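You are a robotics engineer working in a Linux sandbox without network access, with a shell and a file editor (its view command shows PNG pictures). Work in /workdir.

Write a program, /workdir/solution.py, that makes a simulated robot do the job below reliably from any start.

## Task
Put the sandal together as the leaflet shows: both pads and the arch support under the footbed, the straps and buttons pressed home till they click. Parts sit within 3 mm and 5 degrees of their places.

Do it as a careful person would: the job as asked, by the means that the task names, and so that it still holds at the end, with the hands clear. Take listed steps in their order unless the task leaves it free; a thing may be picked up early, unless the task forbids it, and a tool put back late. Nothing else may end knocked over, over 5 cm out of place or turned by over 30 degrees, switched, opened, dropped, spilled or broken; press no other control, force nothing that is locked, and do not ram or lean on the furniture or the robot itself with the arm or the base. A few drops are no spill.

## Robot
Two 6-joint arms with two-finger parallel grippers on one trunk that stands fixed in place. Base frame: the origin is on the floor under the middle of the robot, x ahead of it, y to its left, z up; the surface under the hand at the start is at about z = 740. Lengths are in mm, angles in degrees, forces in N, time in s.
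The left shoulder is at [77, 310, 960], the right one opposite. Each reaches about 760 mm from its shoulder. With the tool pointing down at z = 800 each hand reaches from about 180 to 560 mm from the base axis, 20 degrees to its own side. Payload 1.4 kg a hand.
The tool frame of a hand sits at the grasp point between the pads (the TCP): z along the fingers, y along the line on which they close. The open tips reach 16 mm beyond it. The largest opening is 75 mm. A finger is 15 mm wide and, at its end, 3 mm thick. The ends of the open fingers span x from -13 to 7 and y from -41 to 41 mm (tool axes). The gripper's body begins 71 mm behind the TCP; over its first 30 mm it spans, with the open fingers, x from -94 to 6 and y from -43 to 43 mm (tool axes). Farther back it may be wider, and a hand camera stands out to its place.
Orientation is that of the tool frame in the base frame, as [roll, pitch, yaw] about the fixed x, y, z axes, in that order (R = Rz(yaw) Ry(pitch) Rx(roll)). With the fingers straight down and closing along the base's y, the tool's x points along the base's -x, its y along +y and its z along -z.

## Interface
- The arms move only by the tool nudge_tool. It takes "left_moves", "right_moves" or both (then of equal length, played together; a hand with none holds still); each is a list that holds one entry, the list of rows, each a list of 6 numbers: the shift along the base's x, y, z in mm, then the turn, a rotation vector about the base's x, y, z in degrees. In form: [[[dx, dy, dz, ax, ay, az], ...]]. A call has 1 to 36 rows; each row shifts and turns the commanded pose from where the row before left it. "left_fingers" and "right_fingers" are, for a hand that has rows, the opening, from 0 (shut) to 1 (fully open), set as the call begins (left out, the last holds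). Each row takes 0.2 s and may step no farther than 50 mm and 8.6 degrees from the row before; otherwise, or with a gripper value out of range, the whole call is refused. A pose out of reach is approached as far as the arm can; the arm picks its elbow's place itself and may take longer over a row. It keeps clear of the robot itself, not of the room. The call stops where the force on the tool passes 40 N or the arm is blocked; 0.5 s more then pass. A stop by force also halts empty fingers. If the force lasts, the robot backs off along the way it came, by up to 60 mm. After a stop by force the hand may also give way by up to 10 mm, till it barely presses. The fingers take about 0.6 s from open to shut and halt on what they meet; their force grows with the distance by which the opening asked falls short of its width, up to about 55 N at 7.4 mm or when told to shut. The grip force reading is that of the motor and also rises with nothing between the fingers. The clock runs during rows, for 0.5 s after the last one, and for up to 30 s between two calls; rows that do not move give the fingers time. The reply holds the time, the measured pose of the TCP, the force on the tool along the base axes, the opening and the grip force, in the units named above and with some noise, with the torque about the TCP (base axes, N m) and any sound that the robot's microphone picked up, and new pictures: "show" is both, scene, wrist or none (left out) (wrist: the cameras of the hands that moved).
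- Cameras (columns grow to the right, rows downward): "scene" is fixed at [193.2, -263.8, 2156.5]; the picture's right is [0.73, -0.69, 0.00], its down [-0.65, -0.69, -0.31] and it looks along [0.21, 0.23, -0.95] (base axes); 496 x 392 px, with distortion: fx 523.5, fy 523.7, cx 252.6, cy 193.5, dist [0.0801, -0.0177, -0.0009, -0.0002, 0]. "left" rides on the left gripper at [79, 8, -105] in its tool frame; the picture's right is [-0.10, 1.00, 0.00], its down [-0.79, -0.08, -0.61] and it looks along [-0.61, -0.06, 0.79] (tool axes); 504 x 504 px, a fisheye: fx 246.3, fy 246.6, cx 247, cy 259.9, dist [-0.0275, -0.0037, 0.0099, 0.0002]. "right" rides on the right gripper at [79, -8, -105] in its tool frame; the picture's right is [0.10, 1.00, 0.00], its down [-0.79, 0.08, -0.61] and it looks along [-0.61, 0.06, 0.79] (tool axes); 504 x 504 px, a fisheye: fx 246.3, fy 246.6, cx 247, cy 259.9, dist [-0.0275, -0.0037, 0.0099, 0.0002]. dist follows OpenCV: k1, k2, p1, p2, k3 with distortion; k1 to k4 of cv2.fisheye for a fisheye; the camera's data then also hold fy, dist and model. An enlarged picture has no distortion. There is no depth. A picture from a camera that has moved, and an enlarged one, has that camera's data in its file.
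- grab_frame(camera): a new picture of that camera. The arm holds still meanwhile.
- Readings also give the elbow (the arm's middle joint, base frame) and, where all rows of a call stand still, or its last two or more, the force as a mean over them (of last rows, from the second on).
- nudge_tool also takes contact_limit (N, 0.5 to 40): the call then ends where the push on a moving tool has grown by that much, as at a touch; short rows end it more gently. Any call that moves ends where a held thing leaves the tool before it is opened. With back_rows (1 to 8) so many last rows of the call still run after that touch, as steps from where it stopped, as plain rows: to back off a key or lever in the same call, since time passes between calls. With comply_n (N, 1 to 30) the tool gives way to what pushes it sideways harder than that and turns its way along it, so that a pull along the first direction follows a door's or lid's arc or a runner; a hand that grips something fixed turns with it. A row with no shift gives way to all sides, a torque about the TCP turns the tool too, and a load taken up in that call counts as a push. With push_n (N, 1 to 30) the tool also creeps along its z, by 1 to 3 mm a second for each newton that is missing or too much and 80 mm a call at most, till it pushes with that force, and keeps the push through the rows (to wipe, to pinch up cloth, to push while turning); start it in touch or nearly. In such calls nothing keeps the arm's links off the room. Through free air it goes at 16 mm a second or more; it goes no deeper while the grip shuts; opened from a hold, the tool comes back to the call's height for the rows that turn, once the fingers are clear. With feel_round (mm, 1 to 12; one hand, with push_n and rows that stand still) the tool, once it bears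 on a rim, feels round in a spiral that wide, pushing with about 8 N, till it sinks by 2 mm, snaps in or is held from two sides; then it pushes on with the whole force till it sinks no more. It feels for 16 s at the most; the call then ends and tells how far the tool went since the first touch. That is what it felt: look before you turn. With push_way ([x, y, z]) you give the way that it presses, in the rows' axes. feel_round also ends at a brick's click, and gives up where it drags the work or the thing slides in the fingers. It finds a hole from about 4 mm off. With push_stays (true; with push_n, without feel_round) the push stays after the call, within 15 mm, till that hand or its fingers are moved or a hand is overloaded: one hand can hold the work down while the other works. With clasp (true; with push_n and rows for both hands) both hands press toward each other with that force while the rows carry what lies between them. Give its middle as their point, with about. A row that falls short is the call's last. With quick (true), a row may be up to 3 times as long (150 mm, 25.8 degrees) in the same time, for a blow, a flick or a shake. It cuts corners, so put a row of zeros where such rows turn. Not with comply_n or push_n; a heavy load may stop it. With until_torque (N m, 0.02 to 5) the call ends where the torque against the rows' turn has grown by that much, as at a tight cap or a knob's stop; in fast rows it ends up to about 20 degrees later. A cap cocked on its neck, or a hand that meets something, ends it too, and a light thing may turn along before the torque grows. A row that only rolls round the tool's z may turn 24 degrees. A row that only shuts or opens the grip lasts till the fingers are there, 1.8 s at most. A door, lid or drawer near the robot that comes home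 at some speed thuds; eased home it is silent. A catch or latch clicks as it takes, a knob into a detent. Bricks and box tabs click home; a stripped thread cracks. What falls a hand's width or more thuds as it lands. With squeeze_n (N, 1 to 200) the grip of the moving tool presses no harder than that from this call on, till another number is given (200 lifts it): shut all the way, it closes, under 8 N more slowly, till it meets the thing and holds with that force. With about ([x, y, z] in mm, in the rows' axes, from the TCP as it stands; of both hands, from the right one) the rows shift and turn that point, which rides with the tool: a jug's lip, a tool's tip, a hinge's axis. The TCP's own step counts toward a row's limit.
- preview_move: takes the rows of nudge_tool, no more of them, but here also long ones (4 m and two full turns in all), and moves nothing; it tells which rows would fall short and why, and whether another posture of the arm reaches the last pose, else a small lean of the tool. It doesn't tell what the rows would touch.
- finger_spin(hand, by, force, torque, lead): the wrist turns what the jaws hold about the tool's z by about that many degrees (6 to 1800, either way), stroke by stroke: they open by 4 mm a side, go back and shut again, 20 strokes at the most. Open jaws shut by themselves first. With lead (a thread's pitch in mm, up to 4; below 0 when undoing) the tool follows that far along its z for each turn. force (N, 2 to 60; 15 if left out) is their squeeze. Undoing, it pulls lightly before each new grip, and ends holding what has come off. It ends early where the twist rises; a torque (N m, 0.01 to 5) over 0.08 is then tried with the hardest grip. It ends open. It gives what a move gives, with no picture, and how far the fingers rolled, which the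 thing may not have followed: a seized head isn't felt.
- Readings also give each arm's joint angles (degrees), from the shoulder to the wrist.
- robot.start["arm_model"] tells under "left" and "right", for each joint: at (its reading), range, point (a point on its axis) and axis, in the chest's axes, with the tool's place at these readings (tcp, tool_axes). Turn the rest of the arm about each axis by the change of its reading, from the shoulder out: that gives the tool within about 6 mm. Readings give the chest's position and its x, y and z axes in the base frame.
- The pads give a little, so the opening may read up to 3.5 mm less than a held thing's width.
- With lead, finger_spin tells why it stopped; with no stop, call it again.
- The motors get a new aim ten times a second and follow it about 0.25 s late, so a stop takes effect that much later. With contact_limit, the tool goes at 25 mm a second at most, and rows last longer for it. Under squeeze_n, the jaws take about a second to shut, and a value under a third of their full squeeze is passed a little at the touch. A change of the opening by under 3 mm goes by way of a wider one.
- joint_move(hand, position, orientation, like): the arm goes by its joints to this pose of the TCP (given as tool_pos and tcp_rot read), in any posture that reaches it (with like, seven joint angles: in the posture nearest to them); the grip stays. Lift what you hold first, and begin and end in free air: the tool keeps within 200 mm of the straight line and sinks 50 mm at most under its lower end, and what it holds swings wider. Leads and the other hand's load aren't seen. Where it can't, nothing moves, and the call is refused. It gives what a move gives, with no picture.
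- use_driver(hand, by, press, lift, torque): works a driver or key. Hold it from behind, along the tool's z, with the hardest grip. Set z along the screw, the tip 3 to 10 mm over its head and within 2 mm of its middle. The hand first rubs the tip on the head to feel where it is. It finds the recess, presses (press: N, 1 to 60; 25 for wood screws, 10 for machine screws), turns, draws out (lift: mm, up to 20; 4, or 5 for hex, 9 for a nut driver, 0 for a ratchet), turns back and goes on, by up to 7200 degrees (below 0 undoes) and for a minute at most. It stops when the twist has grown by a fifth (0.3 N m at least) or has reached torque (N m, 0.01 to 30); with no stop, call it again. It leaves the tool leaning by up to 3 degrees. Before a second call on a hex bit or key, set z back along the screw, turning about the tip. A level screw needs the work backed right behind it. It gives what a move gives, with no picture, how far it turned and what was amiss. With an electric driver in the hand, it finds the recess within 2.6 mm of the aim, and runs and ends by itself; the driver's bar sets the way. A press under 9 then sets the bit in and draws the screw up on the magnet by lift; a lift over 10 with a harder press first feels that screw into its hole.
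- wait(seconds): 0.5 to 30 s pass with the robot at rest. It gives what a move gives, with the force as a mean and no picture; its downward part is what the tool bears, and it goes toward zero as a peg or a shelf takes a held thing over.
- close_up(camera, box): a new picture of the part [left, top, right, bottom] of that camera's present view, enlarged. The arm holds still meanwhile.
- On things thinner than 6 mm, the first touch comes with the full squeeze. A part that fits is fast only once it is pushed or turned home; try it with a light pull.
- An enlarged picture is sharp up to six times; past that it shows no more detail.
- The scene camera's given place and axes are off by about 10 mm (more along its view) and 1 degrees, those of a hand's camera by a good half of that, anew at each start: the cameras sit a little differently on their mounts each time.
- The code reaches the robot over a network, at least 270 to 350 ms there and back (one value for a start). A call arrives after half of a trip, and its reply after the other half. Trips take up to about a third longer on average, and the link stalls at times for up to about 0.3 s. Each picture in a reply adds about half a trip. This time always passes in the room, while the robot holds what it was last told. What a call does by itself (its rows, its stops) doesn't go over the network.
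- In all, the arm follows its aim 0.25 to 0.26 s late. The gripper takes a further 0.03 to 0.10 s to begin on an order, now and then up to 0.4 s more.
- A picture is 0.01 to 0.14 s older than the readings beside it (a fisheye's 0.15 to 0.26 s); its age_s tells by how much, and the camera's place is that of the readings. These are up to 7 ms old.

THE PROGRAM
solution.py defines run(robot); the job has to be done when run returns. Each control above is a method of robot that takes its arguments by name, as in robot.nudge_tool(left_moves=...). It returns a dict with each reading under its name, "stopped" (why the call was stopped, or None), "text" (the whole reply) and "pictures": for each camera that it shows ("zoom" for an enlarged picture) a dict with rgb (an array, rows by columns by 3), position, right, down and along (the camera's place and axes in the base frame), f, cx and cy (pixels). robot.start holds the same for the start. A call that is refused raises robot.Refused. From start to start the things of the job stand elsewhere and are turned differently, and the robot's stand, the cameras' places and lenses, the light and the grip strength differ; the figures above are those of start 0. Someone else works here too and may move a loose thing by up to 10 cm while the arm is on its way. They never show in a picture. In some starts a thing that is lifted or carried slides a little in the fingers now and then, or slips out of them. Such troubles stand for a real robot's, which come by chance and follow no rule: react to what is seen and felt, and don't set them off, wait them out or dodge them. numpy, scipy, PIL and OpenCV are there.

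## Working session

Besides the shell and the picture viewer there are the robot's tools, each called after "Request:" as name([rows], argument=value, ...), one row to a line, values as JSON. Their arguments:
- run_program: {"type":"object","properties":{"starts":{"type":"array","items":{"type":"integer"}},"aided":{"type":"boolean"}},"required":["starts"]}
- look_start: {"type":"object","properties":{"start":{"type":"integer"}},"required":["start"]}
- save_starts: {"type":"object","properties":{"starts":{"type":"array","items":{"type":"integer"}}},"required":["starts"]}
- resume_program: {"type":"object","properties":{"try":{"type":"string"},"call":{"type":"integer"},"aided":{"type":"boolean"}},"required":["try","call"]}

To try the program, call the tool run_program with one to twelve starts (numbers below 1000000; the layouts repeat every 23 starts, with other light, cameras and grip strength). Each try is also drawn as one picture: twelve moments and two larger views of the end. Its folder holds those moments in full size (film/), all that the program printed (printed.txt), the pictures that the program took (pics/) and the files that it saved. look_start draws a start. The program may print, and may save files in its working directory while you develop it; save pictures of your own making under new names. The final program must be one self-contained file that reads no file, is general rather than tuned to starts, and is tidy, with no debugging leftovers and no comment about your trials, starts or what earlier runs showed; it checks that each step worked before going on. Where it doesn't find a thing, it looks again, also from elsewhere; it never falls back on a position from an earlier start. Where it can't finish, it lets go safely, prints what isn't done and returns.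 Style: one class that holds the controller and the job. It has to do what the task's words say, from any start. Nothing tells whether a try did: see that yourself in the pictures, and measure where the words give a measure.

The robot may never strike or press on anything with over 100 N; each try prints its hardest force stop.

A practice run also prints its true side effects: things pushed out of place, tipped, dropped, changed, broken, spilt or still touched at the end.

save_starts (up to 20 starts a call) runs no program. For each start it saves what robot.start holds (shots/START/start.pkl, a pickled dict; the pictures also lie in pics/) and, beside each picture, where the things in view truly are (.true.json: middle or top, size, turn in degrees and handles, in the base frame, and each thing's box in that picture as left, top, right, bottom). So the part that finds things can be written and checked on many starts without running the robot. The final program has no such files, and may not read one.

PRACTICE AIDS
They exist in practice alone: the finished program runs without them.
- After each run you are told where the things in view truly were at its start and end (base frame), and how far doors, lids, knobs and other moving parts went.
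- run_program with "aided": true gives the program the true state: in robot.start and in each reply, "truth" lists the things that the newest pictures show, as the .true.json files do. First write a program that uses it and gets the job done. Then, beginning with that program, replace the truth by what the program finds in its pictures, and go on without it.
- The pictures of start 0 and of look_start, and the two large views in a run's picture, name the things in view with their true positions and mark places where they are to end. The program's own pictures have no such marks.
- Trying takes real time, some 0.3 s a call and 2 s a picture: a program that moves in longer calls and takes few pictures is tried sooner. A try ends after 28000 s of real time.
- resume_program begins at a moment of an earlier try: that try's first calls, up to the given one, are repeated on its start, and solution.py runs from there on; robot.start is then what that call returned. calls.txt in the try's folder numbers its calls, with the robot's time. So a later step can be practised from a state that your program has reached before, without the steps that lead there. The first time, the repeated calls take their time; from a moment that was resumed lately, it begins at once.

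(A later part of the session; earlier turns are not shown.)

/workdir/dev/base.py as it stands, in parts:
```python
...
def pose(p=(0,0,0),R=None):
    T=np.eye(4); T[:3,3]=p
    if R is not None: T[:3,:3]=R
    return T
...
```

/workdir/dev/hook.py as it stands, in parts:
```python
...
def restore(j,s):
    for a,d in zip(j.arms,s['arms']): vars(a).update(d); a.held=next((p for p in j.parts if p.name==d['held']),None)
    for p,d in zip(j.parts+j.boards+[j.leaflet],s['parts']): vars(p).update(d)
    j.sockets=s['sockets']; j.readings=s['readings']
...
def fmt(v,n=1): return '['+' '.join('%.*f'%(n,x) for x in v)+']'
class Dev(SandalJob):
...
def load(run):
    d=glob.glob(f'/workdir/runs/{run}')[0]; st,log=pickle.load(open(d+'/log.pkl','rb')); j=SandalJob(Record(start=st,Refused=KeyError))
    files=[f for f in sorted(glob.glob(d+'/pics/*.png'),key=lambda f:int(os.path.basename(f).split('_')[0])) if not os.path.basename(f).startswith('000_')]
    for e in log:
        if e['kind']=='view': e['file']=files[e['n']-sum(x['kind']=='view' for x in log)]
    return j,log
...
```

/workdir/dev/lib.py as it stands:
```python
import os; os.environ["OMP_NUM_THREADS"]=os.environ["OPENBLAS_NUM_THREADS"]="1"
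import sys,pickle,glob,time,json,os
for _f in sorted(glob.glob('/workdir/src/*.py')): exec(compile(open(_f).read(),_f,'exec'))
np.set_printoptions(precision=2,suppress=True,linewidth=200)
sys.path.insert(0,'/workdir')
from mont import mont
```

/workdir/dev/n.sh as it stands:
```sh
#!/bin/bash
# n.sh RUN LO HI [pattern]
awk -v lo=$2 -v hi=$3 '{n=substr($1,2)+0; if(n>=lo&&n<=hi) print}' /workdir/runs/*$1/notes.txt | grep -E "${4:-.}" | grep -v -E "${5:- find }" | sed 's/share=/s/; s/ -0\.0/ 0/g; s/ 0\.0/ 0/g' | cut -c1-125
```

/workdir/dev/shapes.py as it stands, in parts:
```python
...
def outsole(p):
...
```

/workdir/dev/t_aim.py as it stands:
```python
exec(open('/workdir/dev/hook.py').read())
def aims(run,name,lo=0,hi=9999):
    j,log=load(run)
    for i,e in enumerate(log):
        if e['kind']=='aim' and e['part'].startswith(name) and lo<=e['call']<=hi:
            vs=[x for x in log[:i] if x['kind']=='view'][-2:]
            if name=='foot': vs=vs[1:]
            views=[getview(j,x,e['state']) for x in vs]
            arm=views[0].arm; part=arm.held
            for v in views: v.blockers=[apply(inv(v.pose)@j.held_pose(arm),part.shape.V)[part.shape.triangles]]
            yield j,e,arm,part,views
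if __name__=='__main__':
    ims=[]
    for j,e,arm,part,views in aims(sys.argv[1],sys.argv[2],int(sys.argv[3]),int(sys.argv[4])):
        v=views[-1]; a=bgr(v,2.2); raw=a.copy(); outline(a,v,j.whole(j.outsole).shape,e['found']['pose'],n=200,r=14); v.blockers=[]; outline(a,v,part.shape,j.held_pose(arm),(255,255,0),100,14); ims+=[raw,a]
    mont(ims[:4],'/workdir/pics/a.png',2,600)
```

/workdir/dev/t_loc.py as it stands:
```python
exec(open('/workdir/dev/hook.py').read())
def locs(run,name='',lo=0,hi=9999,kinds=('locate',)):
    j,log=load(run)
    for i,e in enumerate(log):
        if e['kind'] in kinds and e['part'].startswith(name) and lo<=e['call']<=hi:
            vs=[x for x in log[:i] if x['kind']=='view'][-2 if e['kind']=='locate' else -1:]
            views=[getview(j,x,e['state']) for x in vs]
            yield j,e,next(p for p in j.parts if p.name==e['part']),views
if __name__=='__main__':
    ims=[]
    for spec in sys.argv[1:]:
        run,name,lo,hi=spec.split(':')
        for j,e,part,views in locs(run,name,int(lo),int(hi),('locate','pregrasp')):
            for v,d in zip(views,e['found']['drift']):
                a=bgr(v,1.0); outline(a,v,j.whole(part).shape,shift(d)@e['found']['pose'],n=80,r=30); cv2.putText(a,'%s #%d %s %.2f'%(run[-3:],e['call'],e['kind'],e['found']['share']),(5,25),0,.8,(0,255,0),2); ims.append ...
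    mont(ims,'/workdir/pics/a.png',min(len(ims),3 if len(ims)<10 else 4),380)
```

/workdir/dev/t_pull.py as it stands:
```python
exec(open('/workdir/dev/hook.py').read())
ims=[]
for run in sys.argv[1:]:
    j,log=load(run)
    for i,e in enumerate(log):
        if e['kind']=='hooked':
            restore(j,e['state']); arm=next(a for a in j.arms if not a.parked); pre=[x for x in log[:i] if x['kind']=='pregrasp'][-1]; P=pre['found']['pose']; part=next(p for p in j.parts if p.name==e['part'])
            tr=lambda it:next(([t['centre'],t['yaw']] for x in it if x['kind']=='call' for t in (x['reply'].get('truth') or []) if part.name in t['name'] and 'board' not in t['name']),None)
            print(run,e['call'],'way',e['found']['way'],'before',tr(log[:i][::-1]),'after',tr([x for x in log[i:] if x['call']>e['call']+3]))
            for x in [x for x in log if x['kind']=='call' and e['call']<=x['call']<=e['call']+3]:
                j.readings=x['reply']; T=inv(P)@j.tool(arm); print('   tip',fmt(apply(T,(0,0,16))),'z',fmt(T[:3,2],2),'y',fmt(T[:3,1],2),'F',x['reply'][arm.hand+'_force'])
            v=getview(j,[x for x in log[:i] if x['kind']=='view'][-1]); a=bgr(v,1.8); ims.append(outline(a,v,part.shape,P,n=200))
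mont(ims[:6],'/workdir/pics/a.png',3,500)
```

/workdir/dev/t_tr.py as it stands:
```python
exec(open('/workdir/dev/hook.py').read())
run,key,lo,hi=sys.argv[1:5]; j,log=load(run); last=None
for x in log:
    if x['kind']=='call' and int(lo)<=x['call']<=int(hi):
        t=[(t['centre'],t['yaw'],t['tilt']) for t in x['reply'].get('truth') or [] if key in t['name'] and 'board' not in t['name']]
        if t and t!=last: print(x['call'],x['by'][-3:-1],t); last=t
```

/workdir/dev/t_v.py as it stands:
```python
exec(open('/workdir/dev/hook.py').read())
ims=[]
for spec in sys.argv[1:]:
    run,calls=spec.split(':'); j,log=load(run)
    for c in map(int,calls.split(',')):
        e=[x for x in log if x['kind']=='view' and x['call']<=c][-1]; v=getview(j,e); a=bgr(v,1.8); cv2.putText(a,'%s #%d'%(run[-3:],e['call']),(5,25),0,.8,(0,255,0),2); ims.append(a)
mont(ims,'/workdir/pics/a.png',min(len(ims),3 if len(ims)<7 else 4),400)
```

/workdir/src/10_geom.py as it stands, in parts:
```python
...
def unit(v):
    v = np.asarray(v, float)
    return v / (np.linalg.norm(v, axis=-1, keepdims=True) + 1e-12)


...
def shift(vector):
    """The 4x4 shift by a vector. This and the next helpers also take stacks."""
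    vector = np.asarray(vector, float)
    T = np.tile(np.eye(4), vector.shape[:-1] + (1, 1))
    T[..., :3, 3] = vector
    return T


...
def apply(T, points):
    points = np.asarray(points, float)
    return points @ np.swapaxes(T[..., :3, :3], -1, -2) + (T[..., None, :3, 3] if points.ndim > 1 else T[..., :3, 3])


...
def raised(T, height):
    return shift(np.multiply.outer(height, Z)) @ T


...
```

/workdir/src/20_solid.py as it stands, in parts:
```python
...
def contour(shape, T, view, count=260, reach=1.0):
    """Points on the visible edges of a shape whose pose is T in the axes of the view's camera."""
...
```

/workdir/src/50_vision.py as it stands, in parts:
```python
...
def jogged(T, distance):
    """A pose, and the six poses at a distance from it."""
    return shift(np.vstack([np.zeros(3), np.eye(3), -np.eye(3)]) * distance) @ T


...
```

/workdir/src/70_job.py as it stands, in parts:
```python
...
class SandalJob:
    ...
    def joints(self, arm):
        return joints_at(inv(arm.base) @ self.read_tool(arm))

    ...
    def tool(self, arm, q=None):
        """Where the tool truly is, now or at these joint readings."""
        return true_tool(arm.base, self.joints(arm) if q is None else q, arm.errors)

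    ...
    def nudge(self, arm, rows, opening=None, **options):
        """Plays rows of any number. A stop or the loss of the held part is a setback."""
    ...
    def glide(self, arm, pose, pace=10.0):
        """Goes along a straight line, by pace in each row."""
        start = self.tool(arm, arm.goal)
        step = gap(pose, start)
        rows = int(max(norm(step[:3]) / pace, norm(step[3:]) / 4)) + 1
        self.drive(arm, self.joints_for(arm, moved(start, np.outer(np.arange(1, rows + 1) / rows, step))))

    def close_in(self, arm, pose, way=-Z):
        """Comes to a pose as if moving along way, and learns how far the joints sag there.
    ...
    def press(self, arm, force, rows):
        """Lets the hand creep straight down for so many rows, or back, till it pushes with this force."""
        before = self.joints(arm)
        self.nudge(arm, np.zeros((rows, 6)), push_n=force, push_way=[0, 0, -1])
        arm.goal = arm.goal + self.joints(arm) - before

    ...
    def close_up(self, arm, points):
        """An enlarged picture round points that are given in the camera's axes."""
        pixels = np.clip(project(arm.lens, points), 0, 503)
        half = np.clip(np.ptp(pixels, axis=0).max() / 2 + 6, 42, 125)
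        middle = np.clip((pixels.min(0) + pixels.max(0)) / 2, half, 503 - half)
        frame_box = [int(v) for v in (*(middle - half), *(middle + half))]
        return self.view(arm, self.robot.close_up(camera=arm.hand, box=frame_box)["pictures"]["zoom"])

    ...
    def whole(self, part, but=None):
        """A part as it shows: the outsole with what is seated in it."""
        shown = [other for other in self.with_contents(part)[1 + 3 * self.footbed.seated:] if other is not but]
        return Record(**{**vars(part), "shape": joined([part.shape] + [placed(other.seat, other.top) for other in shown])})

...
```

```bash
cd /workdir && for r in 209 216 219; do echo == $r; grep -B4 -A1 -E "(aim|locate|pregrasp).*share=0\.([0-2]|3[0-4])" runs/024_start$r/notes.txt | grep -v find | sed 's/share=/s/' | cut -c1-100 | head -24; done
```

```text
== 209
#197 foot closed w 55.0 off=[ 0.7  0.2 -1.5 -0.2 -0.1 -0.2] opening=66.11
#199 foot grip [-0.5 0.0 0.2 0.0 0.2 -0.1] s0.99
#199 foot place  place=0 goals=1 cost=8.83
#203 foot grip [0.0 -0.0 0.0 0.1 0.0 0.1] s0.97
#203 foot aim [0.0 0.0 0.0 0.0 0.0 0.0] s0.00
#207 foot grip [-0.0 0.0 0.1 -0.0 0.1 -0.0] s1.00
--
#262 foot closed w 54.2 off=[ 0.1  0.2  0.4 -0.1 -0.1 -0.2] opening=66.11
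#264 foot grip [-0.5 0.0 0.1 0.0 0.2 0.1] s1.00
#264 foot place  place=0 goals=1 cost=8.32
#268 foot grip [0.1 0.0 -0.1 -0.0 -0.0 0.1] s0.99
#268 foot aim [0.0 0.0 0.0 0.0 0.0 0.0] s0.00
#272 foot grip [-0.0 -0.0 0.1 0.1 0.0 0.0] s1.00
--
#327 foot closed w 54.7 off=[ 0.5 -0.6  0.1 -0.2  0.   0.1] opening=66.11
#329 foot grip [-0.6 0.0 -0.6 0.1 0.1 0.6] s1.00
#329 foot place  place=0 goals=1 cost=8.66
#333 foot grip [0.2 -0.0 -0.1 -0.1 -0.1 0.0] s0.99
#333 foot aim [0.0 0.0 0.0 0.0 0.0 0.0] s0.00
#337 foot grip [-0.0 -0.0 0.0 0.0 -0.0 0.0] s1.00
--
#392 foot closed w 54.2 off=[ 0.  -0.3 -1.  -0.1  0.2  0. ] opening=66.11
#394 foot grip [-0.1 0.0 0.5 0.0 0.2 0.4] s1.00
#394 foot place  place=0 goals=1 cost=8.51
== 216
#55 heel closed w 32.5 off=[-1.   1.1  0.2  0.1 -0.  -0.2] opening=43.98
#57 heel grip [-0.2 0.2 0.1 -0.5 0.2 -0.0] s0.93
#57 heel place  place=0 goals=1 cost=0.00
#61 heel grip [0.2 -0.0 0.2 -0.0 -1.0 -0.1] s0.86
#61 heel aim [-4.0 -1.0 -2.2 0.7 -0.8 -0.6] s0.26
#62 heel place  place=60 goals=0 cost=0.00
== 219
#45 outs plan  hand=0 k=0 cost=inf ease=inf skew=8.70
#45 outs pull  cost=15.27
#49 outs pregrasp d[0.2 2.5 -4.8 -0.2 0.8 0.1] tilt 1 s0.70
#52 outs hooked  way=[-100.   -2.    0.]
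#60 outs locate d[5.6 -4.7 3.0 0.5 -0.0 5.9] tilt 0 s0.07
--
#99 outs plan  hand=0 k=0 cost=inf ease=inf skew=8.70
#99 outs pull  cost=13.71
#103 outs pregrasp d[-0.4 1.4 -4.5 -0.1 0.7 0.1] tilt 1 s0.74
#106 outs hooked  way=[-70.   0.   0.]
#113 outs locate d[2.0 8.6 4.2 -9.4 53.8 -4.9] tilt 55 s0.13
--
#153 outs plan  hand=1 k=323 cost=50.88 ease=13.32 skew=10.35
#153 outs pull  cost=12.85
#157 outs pregrasp d[1.9 -0.3 -3.7 0.1 0.7 -0.1] tilt 1 s0.78
#160 outs hooked  way=[-45.   1.   0.]
#167 outs locate d[5.2 5.0 -6.1 -2.2 -58.2 -2.2] tilt 58 s0.18
--
#625 inst closed w 21.3 off=[-0.5  0.1 -0.1  0.1 -0.1 -0.2] opening=32.00
#627 inst grip [0.6 -0.0 -1.3 -0.1 0.3 0.0] s0.90
#627 inst place  place=0 goals=1 cost=0.00
#631 inst grip [0.0 -0.0 -0.1 -0.0 0.1 -0.1] s0.88
#631 inst aim [5.4 2.4 3.6 0.0 0.4 0.5] s0.16
#632 inst place  place=0 goals=0 cost=0.00
```

```bash
cd /workdir && python dev/t_v.py 024_start209:203 024_start216:60,61 024_start219:49,60,113,167,631; python dev/t_tr.py 024_start219 outsole 40 260 | cut -c1-100; python dev/t_tr.py 024_start216 outsole 40 70;  python dev/t_tr.py 024_start209 outsole 170 210
```

```text
40 ['survey', 'look_round'] [([630.0, -1.0, 749.0], 92.0, 0)]
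53 ['glide', 'drive'] [([614.0, -3.0, 749.0], 91.0, 0)]
107 ['glide', 'drive'] [([597.0, -4.0, 749.0], 89.0, 0)]
161 ['glide', 'drive'] [([578.0, -4.0, 749.0], 86.0, 0)]
213 ['close_in', 'drive'] [([577.0, -4.0, 749.0], 86.0, 0)]
215 ['pick', 'set_fingers'] [([579.0, -3.0, 750.0], 85.0, 0)]
216 ['glide', 'drive'] [([575.0, -6.0, 776.0], 84.0, 1)]
217 ['pick', 'look_at'] [([574.0, -7.0, 776.0], 84.0, 2)]
218 ['follow_route', 'drive'] [([480.0, -103.0, 776.0], 1.0, 1)]
219 ['close_in', 'drive'] [([480.0, -102.0, 768.0], 1.0, 1)]
220 ['set_down', 'look_at'] [([481.0, -102.0, 769.0], 1.0, 1)]
221 ['close_in', 'drive'] [([482.0, -102.0, 759.0], 1.0, 0)]
222 ['set_down', 'press'] [([483.0, -102.0, 750.0], 1.0, 0)]
223 ['withdraw', 'set_fingers'] [([483.0, -102.0, 749.0], 1.0, 0)]
250 ['seat', 'press'] [([483.0, -102.0, 750.0], 1.0, 0)]
252 ['glide', 'drive'] [([483.0, -102.0, 749.0], 1.0, 0)]
40 ['survey', 'look_round'] [([482.0, -126.0, 749.0], 91.0, 0)]
170 ['follow_route', 'drive'] [([525.0, -170.0, 749.0], -59.0, 0)]
```

View /workdir/pics/a.png

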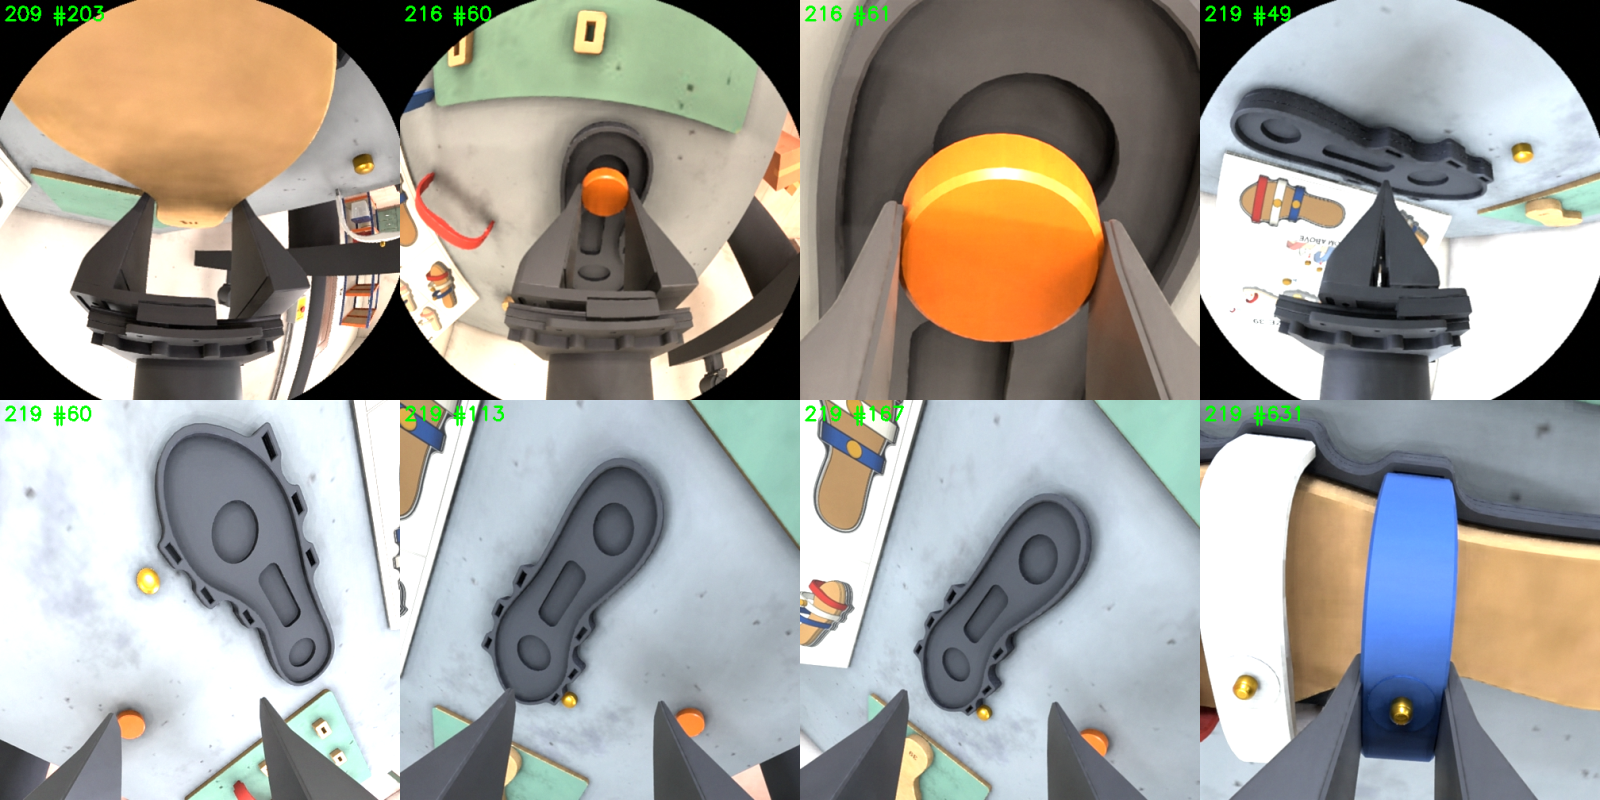

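```bash
cd /workdir && cat > /tmp/v.py <<'E'
exec(open('/workdir/dev/t_aim.py').read().split("if __name__")[0])
j,e,arm,part,views=next(aims('024_start209','foot')); v=views[0]
for h in 6,18:
  out=[]
  for G,s in zip(part.grips,part.seating):
    H=raised(part.seat,part.entry+h); v.pose=H@G@arm.mount; v.blockers=[apply(inv(v.pose)@H,part.shape.V)[part.shape.triangles]]
    o=contour(j.outsole.shape,inv(v.pose),v,400); out.append('%d/%.0f:%d(%.0f)'%(G[0,0]>0,np.degrees(np.arcsin(G[0,2])),len(o.u),np.ptp(o.P[:,0]) if len(o.u) else 0))
  print(h,' '.join(out))
for d in sorted(glob.glob('/workdir/runs/02[124]*')):
  for j,e,arm,part,views in list(aims(os.path.basename(d),'foot'))[:1]:
    G=arm.grip; print(d[-3:],'%d/%.0f'%(G[0,0]>0,np.degrees(np.arcsin(G[0,2]))),'%.2f %d'%(e['found']['share'],e['found']['hits']),end=' | ')
print()
j,e,arm,part,views=next(aims('024_start216','heel')); sh=j.whole(j.outsole).shape
for T in jogged(j.outsole.pose,8):
    f=fit(sh,T,views,(8,6,4,3,2,1.5,1,.7),(6,6,3,1,1,3),400); print('%.2f'%f.share,fmt(gap(f.pose@part.seat,j.outsole.pose@part.seat)))
E
python /tmp/v.py; python dev/t_pull.py 024_start219 | cut -c1-130
```

```text
6 0/-30:15(61) 0/-22:16(63) 0/-15:17(64) 0/-7:16(178) 0/0:10(99) 0/7:33(126) 0/15:48(162) 0/22:82(168) 0/30:86(177) 0/37:87(176) 1/37:76(112) 1/30:73(112) 1/22:75(115) 1/15:72(114) 1/7:66(114) 1/-0:57(116) 1/-7:42(113) 1/-15:22(103) 1/-22:5(7) 1/-30:3(5) 1/-37:0(0)
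18 0/-30:0(0) 0/-22:0(0) 0/-15:0(0) 0/-7:6(3) 0/0:8(9) 0/7:16(46) 0/15:39(162) 0/22:70(176) 0/30:73(194) 0/37:72(201) 1/37:50(94) 1/30:50(71) 1/22:40(111) 1/15:33(111) 1/7:22(111) 1/-0:12(111) 1/-7:6(13) 1/-15:4(10) 1/-22:1(0) 1/-30:0(0) 1/-37:0(0)
164 1/-23 0.71 20 | 166 1/-7 0.56 26 | 174 1/8 0.82 46 | 161 1/-37 0.59 11 | 170 0/37 0.79 62 | 171 0/22 0.67 46 | 173 0/30 0.87 77 | 179 0/8 0.92 44 | 185 1/-30 0.00 0 | 209 1/-37 0.00 0 | 216 0/38 0.78 53 | 219 0/38 0.84 82 | 227 0/15 0.47 12 | 
0.26 [-4.0 -1.0 -2.2 0.7 -0.8 -0.6]
0.57 [-1.6 -2.0 1.0 -0.3 -0.4 -0.5]
0.36 [-3.4 0.5 -4.0 0.9 -1.3 -0.8]
0.31 [-3.3 -1.5 -1.1 0.4 -1.2 -0.9]
0.27 [-4.0 -1.0 -2.2 0.8 -0.7 -0.5]
0.33 [-2.6 -1.3 -1.0 0.1 -2.5 -0.9]
0.25 [-4.0 -1.0 -2.4 0.2 -0.6 -0.6]
024_start219 52 way [-100.   -2.    0.] before [[630.0, -1.0, 749.0], 92.0] after [[614.0, -3.0, 749.0], 91.0]
   tip [7.0 8.4 14.8] z [0.30 -0.53 -0.79] y [0.87 0.50 -0.00] F [-12.8, -8.1, 7.3]
   tip [6.9 115.8 7.4] z [0.30 -0.52 -0.80] y [0.87 0.50 -0.00] F [7.6, 4.2, -3.4]
   tip [6.0 105.6 8.9] z [0.30 -0.53 -0.79] y [0.87 0.50 0.00] F [-7.7, -4.0, 3.9]
   tip [5.6 104.0 44.1] z [0.31 -0.53 -0.79] y [0.86 0.50 0.00] F [-0.3, 0.3, -4.1]
024_start219 106 way [-70.   0.   0.] before [[614.0, -3.0, 749.0], 91.0] after [[597.0, -4.0, 749.0], 89.0]
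   tip [6.5 9.3 14.5] z [0.30 -0.52 -0.80] y [0.87 0.50 0.00] F [-6.1, -4.7, 9.0]
   tip [4.0 86.7 7.1] z [0.29 -0.53 -0.80] y [0.87 0.49 -0.01] F [7.7, 4.7, -4.6]
   tip [0.7 77.9 7.4] z [0.28 -0.53 -0.80] y [0.88 0.48 -0.01] F [-7.5, -4.7, 2.6]
   tip [-1.2 77.1 42.1] z [0.28 -0.54 -0.79] y [0.88 0.48 -0.01] F [0.7, 0.4, -3.8]
024_start219 160 way [-45.   1.   0.] before [[597.0, -4.0, 749.0], 89.0] after [[578.0, -4.0, 749.0], 86.0]
   tip [6.1 8.6 14.2] z [0.27 -0.45 -0.85] y [0.86 0.50 0.00] F [-12.5, -6.5, 6.0]
   tip [12.9 41.6 20.3] z [0.28 -0.53 -0.80] y [0.87 0.49 -0.02] F [9.9, 3.9, 0.8]
   tip [11.3 33.4 20.2] z [0.27 -0.53 -0.80] y [0.87 0.49 -0.03] F [-8.8, -5.6, 2.2]
   tip [11.7 33.8 55.7] z [0.27 -0.53 -0.80] y [0.87 0.50 -0.03] F [1.5, 1.8, -3.5]
```

```bash
cd /workdir && cat > dev/x_pull.py <<'E'
exec(open('/workdir/dev/hook.py').read())
def run(robot):
    _,log=load('024_start219'); st=pickle.load(open('/workdir/runs/024_start219/log.pkl','rb'))[0]
    robot.start=st; j=Dev(robot)
    i,e=next((i,e) for i,e in enumerate(log) if e['kind']=='hooked'); restore(j,e['state']); arm=next(a for a in j.arms if not a.parked)
    P=[x for x in log[:i] if x['kind']=='pregrasp'][-1]['found']['pose']; way=unit(e['found']['way']); T0=j.tool(arm)
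    def show(d):
        r=robot.close_up(camera=arm.hand,box=[150,150,350,350]); T=inv(P)@j.tool(arm)
        print(d,fmt(apply(T,(0,0,16))),j.readings[arm.hand+'_force'],[(t['centre'],t['yaw'],t['tilt']) for t in r['truth'] if 'outsole' in t['name']])
    j.glide(arm,raised(T0,8),4)
    T1=shift(apply(P,(3,-8,5.5+3+3))-apply(T0,(0,0,16)))@T0
    j.close_in(arm,raised(T1,8)); j.close_in(arm,T1); show('over')
    j.press(arm,5,6); show('pressed')
    for d in range(6):
        before=j.joints(arm); j.nudge(arm,np.tile(np.r_[way*5,0,0,0],(3,1)),push_n=5,push_way=[0,0,-1]); show(15*d+15)
E
cp dev/x_pull.py solution.py
```

```text
(no output)
```

Request:
resume_program(try="024_start219", call=52, aided=true)

```text
start 219: the program ran to its end; ended at 169 s after 18 calls; force stops 0; side effects: sa base is still touched; picture: runs/027_start219/film.png
truly, at the start (base frame, mm): sandal outsole middle [630.0, -1.0, 749.0], turned 92.0 degrees; heel pad middle [406.0, -9.0, 747.0], turned -123.0 degrees; ball pad middle [400.0, 385.0, 756.0], turned 113.0 degrees; arch support middle [360.0, 462.0, 755.0], turned 109.0 degrees; footbed middle [534.0, 347.0, 758.0], turned 100.0 degrees; instep strap middle [449.0, -465.0, 783.0], turned -94.0 degrees; middle strap middle [457.0, -379.0, 785.0], turned 80.0 degrees; toe strap middle [439.0, -260.0, 775.0], turned -168.0 degrees; strap button middle [531.0, 79.0, 746.0], turned -78.0 degrees; strap button middle [520.0, -324.0, 755.0], turned -16.0 degrees; strap board middle [483.0, -314.0, 750.0], turned -91.0 degrees; footbed board middle [517.0, 355.0, 744.0], turned -75.0 degrees
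truly, at the end (base frame, mm): sandal outsole middle [598.0, 3.0, 749.0], turned 91.0 degrees; heel pad middle [406.0, -9.0, 747.0], turned -123.0 degrees; ball pad middle [400.0, 385.0, 756.0], turned 113.0 degrees; arch support middle [360.0, 462.0, 755.0], turned 109.0 degrees; footbed middle [534.0, 347.0, 758.0], turned 100.0 degrees; instep strap middle [449.0, -465.0, 783.0], turned -94.0 degrees; middle strap middle [457.0, -379.0, 785.0], turned 80.0 degrees; toe strap middle [439.0, -260.0, 775.0], turned -168.0 degrees; strap button middle [528.0, 79.0, 746.0], turned -78.0 degrees; strap button middle [520.0, -324.0, 755.0], turned -16.0 degrees; sandal leaflet middle [833.0, 42.0, 873.0], turned -93.0 degrees; strap board middle [483.0, -314.0, 750.0], turned -91.0 degrees; footbed board middle [517.0, 355.0, 744.0], turned -75.0 degrees
over [3.7 -8.1 11.7] [-0.4, -1.2, 4.5] [([630.0, -1.0, 749.0], 92.0, 0)]
pressed [4.4 -9.0 8.4] [6.3, 1.9, 10.5] [([630.0, -1.0, 749.0], 92.0, 0)]
15 [4.8 -7.0 10.3] [10.7, 3.4, 2.8] [([630.0, -1.0, 749.0], 92.0, 0)]
30 [5.0 -2.8 10.0] [11.2, 2.0, 2.4] [([628.0, -1.0, 749.0], 92.0, 0)]
45 [5.8 3.0 8.5] [11.1, 0.8, 4.3] [([625.0, -1.0, 749.0], 92.0, 0)]
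60 [6.4 9.0 8.2] [11.4, 0.4, 5.7] [([620.0, 0.0, 749.0], 91.0, 0)]
75 [8.3 20.0 8.2] [11.3, 0.3, 7.0] [([610.0, 2.0, 749.0], 91.0, 0)]
90 [9.7 32.5 8.0] [10.4, -0.5, 6.8] [([598.0, 3.0, 749.0], 91.0, 0)]
```

```bash
cd /workdir && dev/n.sh 024_start219 425 640 . " find | check| grip | survey" | cut -c1-112; python dev/t_tr.py 024_start219 outsole 425 640 | cut -c1-90
```

```text
#428 bmid closed w 18.8 off=[ 2.9  2.1  2.2  0.5 -0.6  0.1] opening=29.99
#430 bmid place  place=0 goals=1 cost=2.25
#434 bmid aim [-3.6 -0.2 -2.6 -0.1 0.4 0.5] s0.74
#437 bmid aim [-4.1 0 -1.5 -0.1 0.2 0.6] s0.63
#439 bmid ready [0.9 -0.4 7.3 0.1 0 -0.1] F[-8 -4 1]
     #440  snap, pop
#440 bmid touch [1.4 0.2 -3.2 0.3 0.1 -0.5] F[-1 -2 12]
#441 bmid pushed [-1.4 0.5 -6.2 0.7 0.1 -0.1] F[-6 -5 20]
#442 bmid pushed [2.1 1.2 -7.3 1.0 -0.7 -0.4] F[-7 -6 24]
#443 bmid pushed [5.5 1.2 -13.3 1.2 -1.3 -0.7] F[-7 -8 27]
#448 bmid aim [-5.2 -1.1 -1.7 0.8 0.5 0.7] s0.57
#450 bmid ready [-0.2 -0.1 9.2 0 0 0.2] F[0 0 3]
#451 bmid touch [2.2 0.6 5.8 0.8 -0.5 -0.6] F[-3 -4 9]
#456 bmid aim [-6.5 -2.1 -3.6 1.3 0.1 0.2] s0.44
#458 bmid ready [0.2 0.5 8.7 0.1 0 0.3] F[-1 -3 8]
#459 bmid touch [2.4 1.5 8.4 0.6 -0.5 -0.1] F[-2 -3 10]
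#464 bmid aim [-6.0 -2.5 -3.5 0.6 0.6 0.2] s0.59
#466 bmid ready [0.9 0.2 10.7 0.4 -0.2 0] F[-1 -2 6]
#467 bmid touch [6.4 2.0 8.9 1.1 -1.5 -0.8] F[-3 -3 11]
#470 bmid place  place=0 goals=0 cost=3.80
#473 bmid place  place=0 goals=0 cost=3.80
     #474  pop
#475 bmid place  place=0 goals=0 cost=3.80
#480 bmid down [3.2 3.0 5.8 0.6 -1.0 -0.5] F[-1 -1 7]
#516 outs work [457 -102 742] cost=8.36 stay=8.36
#520 outs locate d[-0.8 -0.6 -8.2 -1.1 -0.3 0.3] tilt 1 s0.60
#559 outs work [426 108 740] cost=27.83 stay=28.94
#563 outs locate d[0.3 -1.4 -8.9 -2.2 -1.2 -0.3] tilt 1 s0.77
#567 midd locate d[2.8 2.0 -7.5 0.1 0 0] tilt 90 s0.90
#567 midd plan  hand=0 k=633 cost=18.27 ease=0.00 skew=0.00
#571 midd pregrasp d[1.8 -3.7 0.3 -0.1 0.1 0.7] tilt 91 s0.77
#575 midd closed w 6.5 off=[-0.7 -0.1 -1.4 -0.3  0.2 -0.1] opening=24.46
#577 midd place  place=8 goals=1 cost=23.08
#583 midd down [-0.3 -5.3 0.3 -2.2 1.9 1.1] F[-7 2 10]
#589 midd locate d[-3.8 -0.8 0.9 2.0 -1.7 -0.1] tilt 0 s0.86
#589 midd plan  hand=1 k=167 cost=1.29 ease=0.00 skew=0.00
#593 midd pregrasp d[1.0 2.5 -2.3 -0.3 0.5 -0.6] tilt 1 s0.99
#597 midd closed w 21.1 off=[ 0.4 -0.1 -0.5 -0.  -0.1  0.1] opening=32.00
#599 midd place  place=0 goals=1 cost=1.28
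#604 midd aim [3.3 2.2 -3.2 0.1 -0.6 0] s0.68
#607 midd aim [2.5 1.8 -2.8 0.1 -0.8 0] s0.52
#609 midd ready [0.4 -0.6 14.1 -0.3 -0.2 0] F[-2 -1 3]
     #610  snap
#610 midd touch [0.5 -0.1 -2.5 -0.2 -0.1 -0.2] F[2 -1 11]
#618 inst locate d[-2.0 0.1 -1.6 -0.1 -0.4 -1.1] tilt 0 s0.92
#618 inst plan  hand=1 k=269 cost=0.00 ease=0.00 skew=0.00
#621 inst pregrasp d[-0.4 0.4 4.1 0.2 0.2 0] tilt 0 s0.93
#625 inst closed w 21.3 off=[-0.5  0.1 -0.1  0.1 -0.1 -0.2] opening=32.00
#627 inst place  place=0 goals=1 cost=0.00
#631 inst aim [5.4 2.4 3.6 0 0.4 0.5] s0.16
#632 inst place  place=0 goals=0 cost=0.00
#637 inst down [-3.7 0.5 12.7 0.4 0.7 0.2] F[-5 -0 5]
425 ['close_in', 'drive'] [([483.0, -102.0, 749.0], 1.0, 0)]
440 ['seat', 'press'] [([483.0, -102.0, 749.0], 0.0, 0)]
445 ['glide', 'drive'] [([481.0, -102.0, 749.0], 1.0, 0)]
471 ['follow_route', 'drive'] [([466.0, -98.0, 749.0], 3.0, 0)]
615 ['follow_route', 'drive'] [([462.0, -99.0, 749.0], 2.0, 0)]
625 ['pick', 'set_fingers'] [([462.0, -99.0, 750.0], 2.0, 0)]
626 ['glide', 'drive'] [([458.0, -97.0, 780.0], 2.0, 1)]
627 ['pick', 'look_at'] [([458.0, -97.0, 781.0], 2.0, 1)]
628 ['follow_route', 'drive'] [([463.0, -97.0, 788.0], 3.0, 0)]
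629 ['close_in', 'drive'] [([464.0, -99.0, 782.0], 3.0, 0)]
630 ['seat', 'aim'] [([465.0, -99.0, 782.0], 3.0, 0)]
632 ['free_hands', 'drive'] [([466.0, -97.0, 800.0], 3.0, 1)]
633 ['follow_route', 'drive'] [([372.0, -403.0, 777.0], -179.0, 0)]
634 ['close_in', 'drive'] [([372.0, -402.0, 769.0], -178.0, 0)]
635 ['set_down', 'look_at'] [([372.0, -402.0, 769.0], -178.0, 1)]
636 ['close_in', 'drive'] [([372.0, -400.0, 762.0], -179.0, 4)]
638 ['withdraw', 'set_fingers'] [([372.0, -400.0, 761.0], -179.0, 4)]
```

```bash
cd /workdir && dev/n.sh 024_start227 260 370 " b(mid|ins)" xx | cut -c1-110; python dev/t_tr.py 024_start227 button 0 400 | head -4; python dev/t_loc.py 024_start227:button:0:370
```

```text
#277 bmid find  score=0.50 at=[ 183. -386.  744.]
#277 bins find  score=0.47 at=[ 475. -398.  742.]
#287 bmid locate d[0.4 1.2 1.7 37.4 -39.2 -115.2] tilt 36 s0.94
#287 bmid plan  hand=1 k=3 cost=11.72 ease=5.94 skew=0.00
#290 bmid pregrasp d[-0.0 0 0 0 0 0] tilt 36 s0.00
#325 bmid find  score=0.48 at=[ 182. -386.  743.]
#325 bins find  score=0.47 at=[ 474. -398.  743.]
#335 bmid locate d[0.4 0.7 1.9 -44.4 20.7 171.1] tilt 36 s0.95
#335 bmid plan  hand=1 k=3 cost=11.72 ease=5.94 skew=0.00
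#338 bmid pregrasp d[-0.0 0 0 0 0 0] tilt 36 s0.00
1 ['follow_route', 'drive'] [([485.0, -392.0, 751.0], 127.0, 40), ([190.0, -383.0, 751.0], -17.0, 39)]
167 ['glide', 'drive'] [([485.0, -392.0, 751.0], 127.0, 40), ([190.0, -383.0, 751.0], -17.0, 38)]
```

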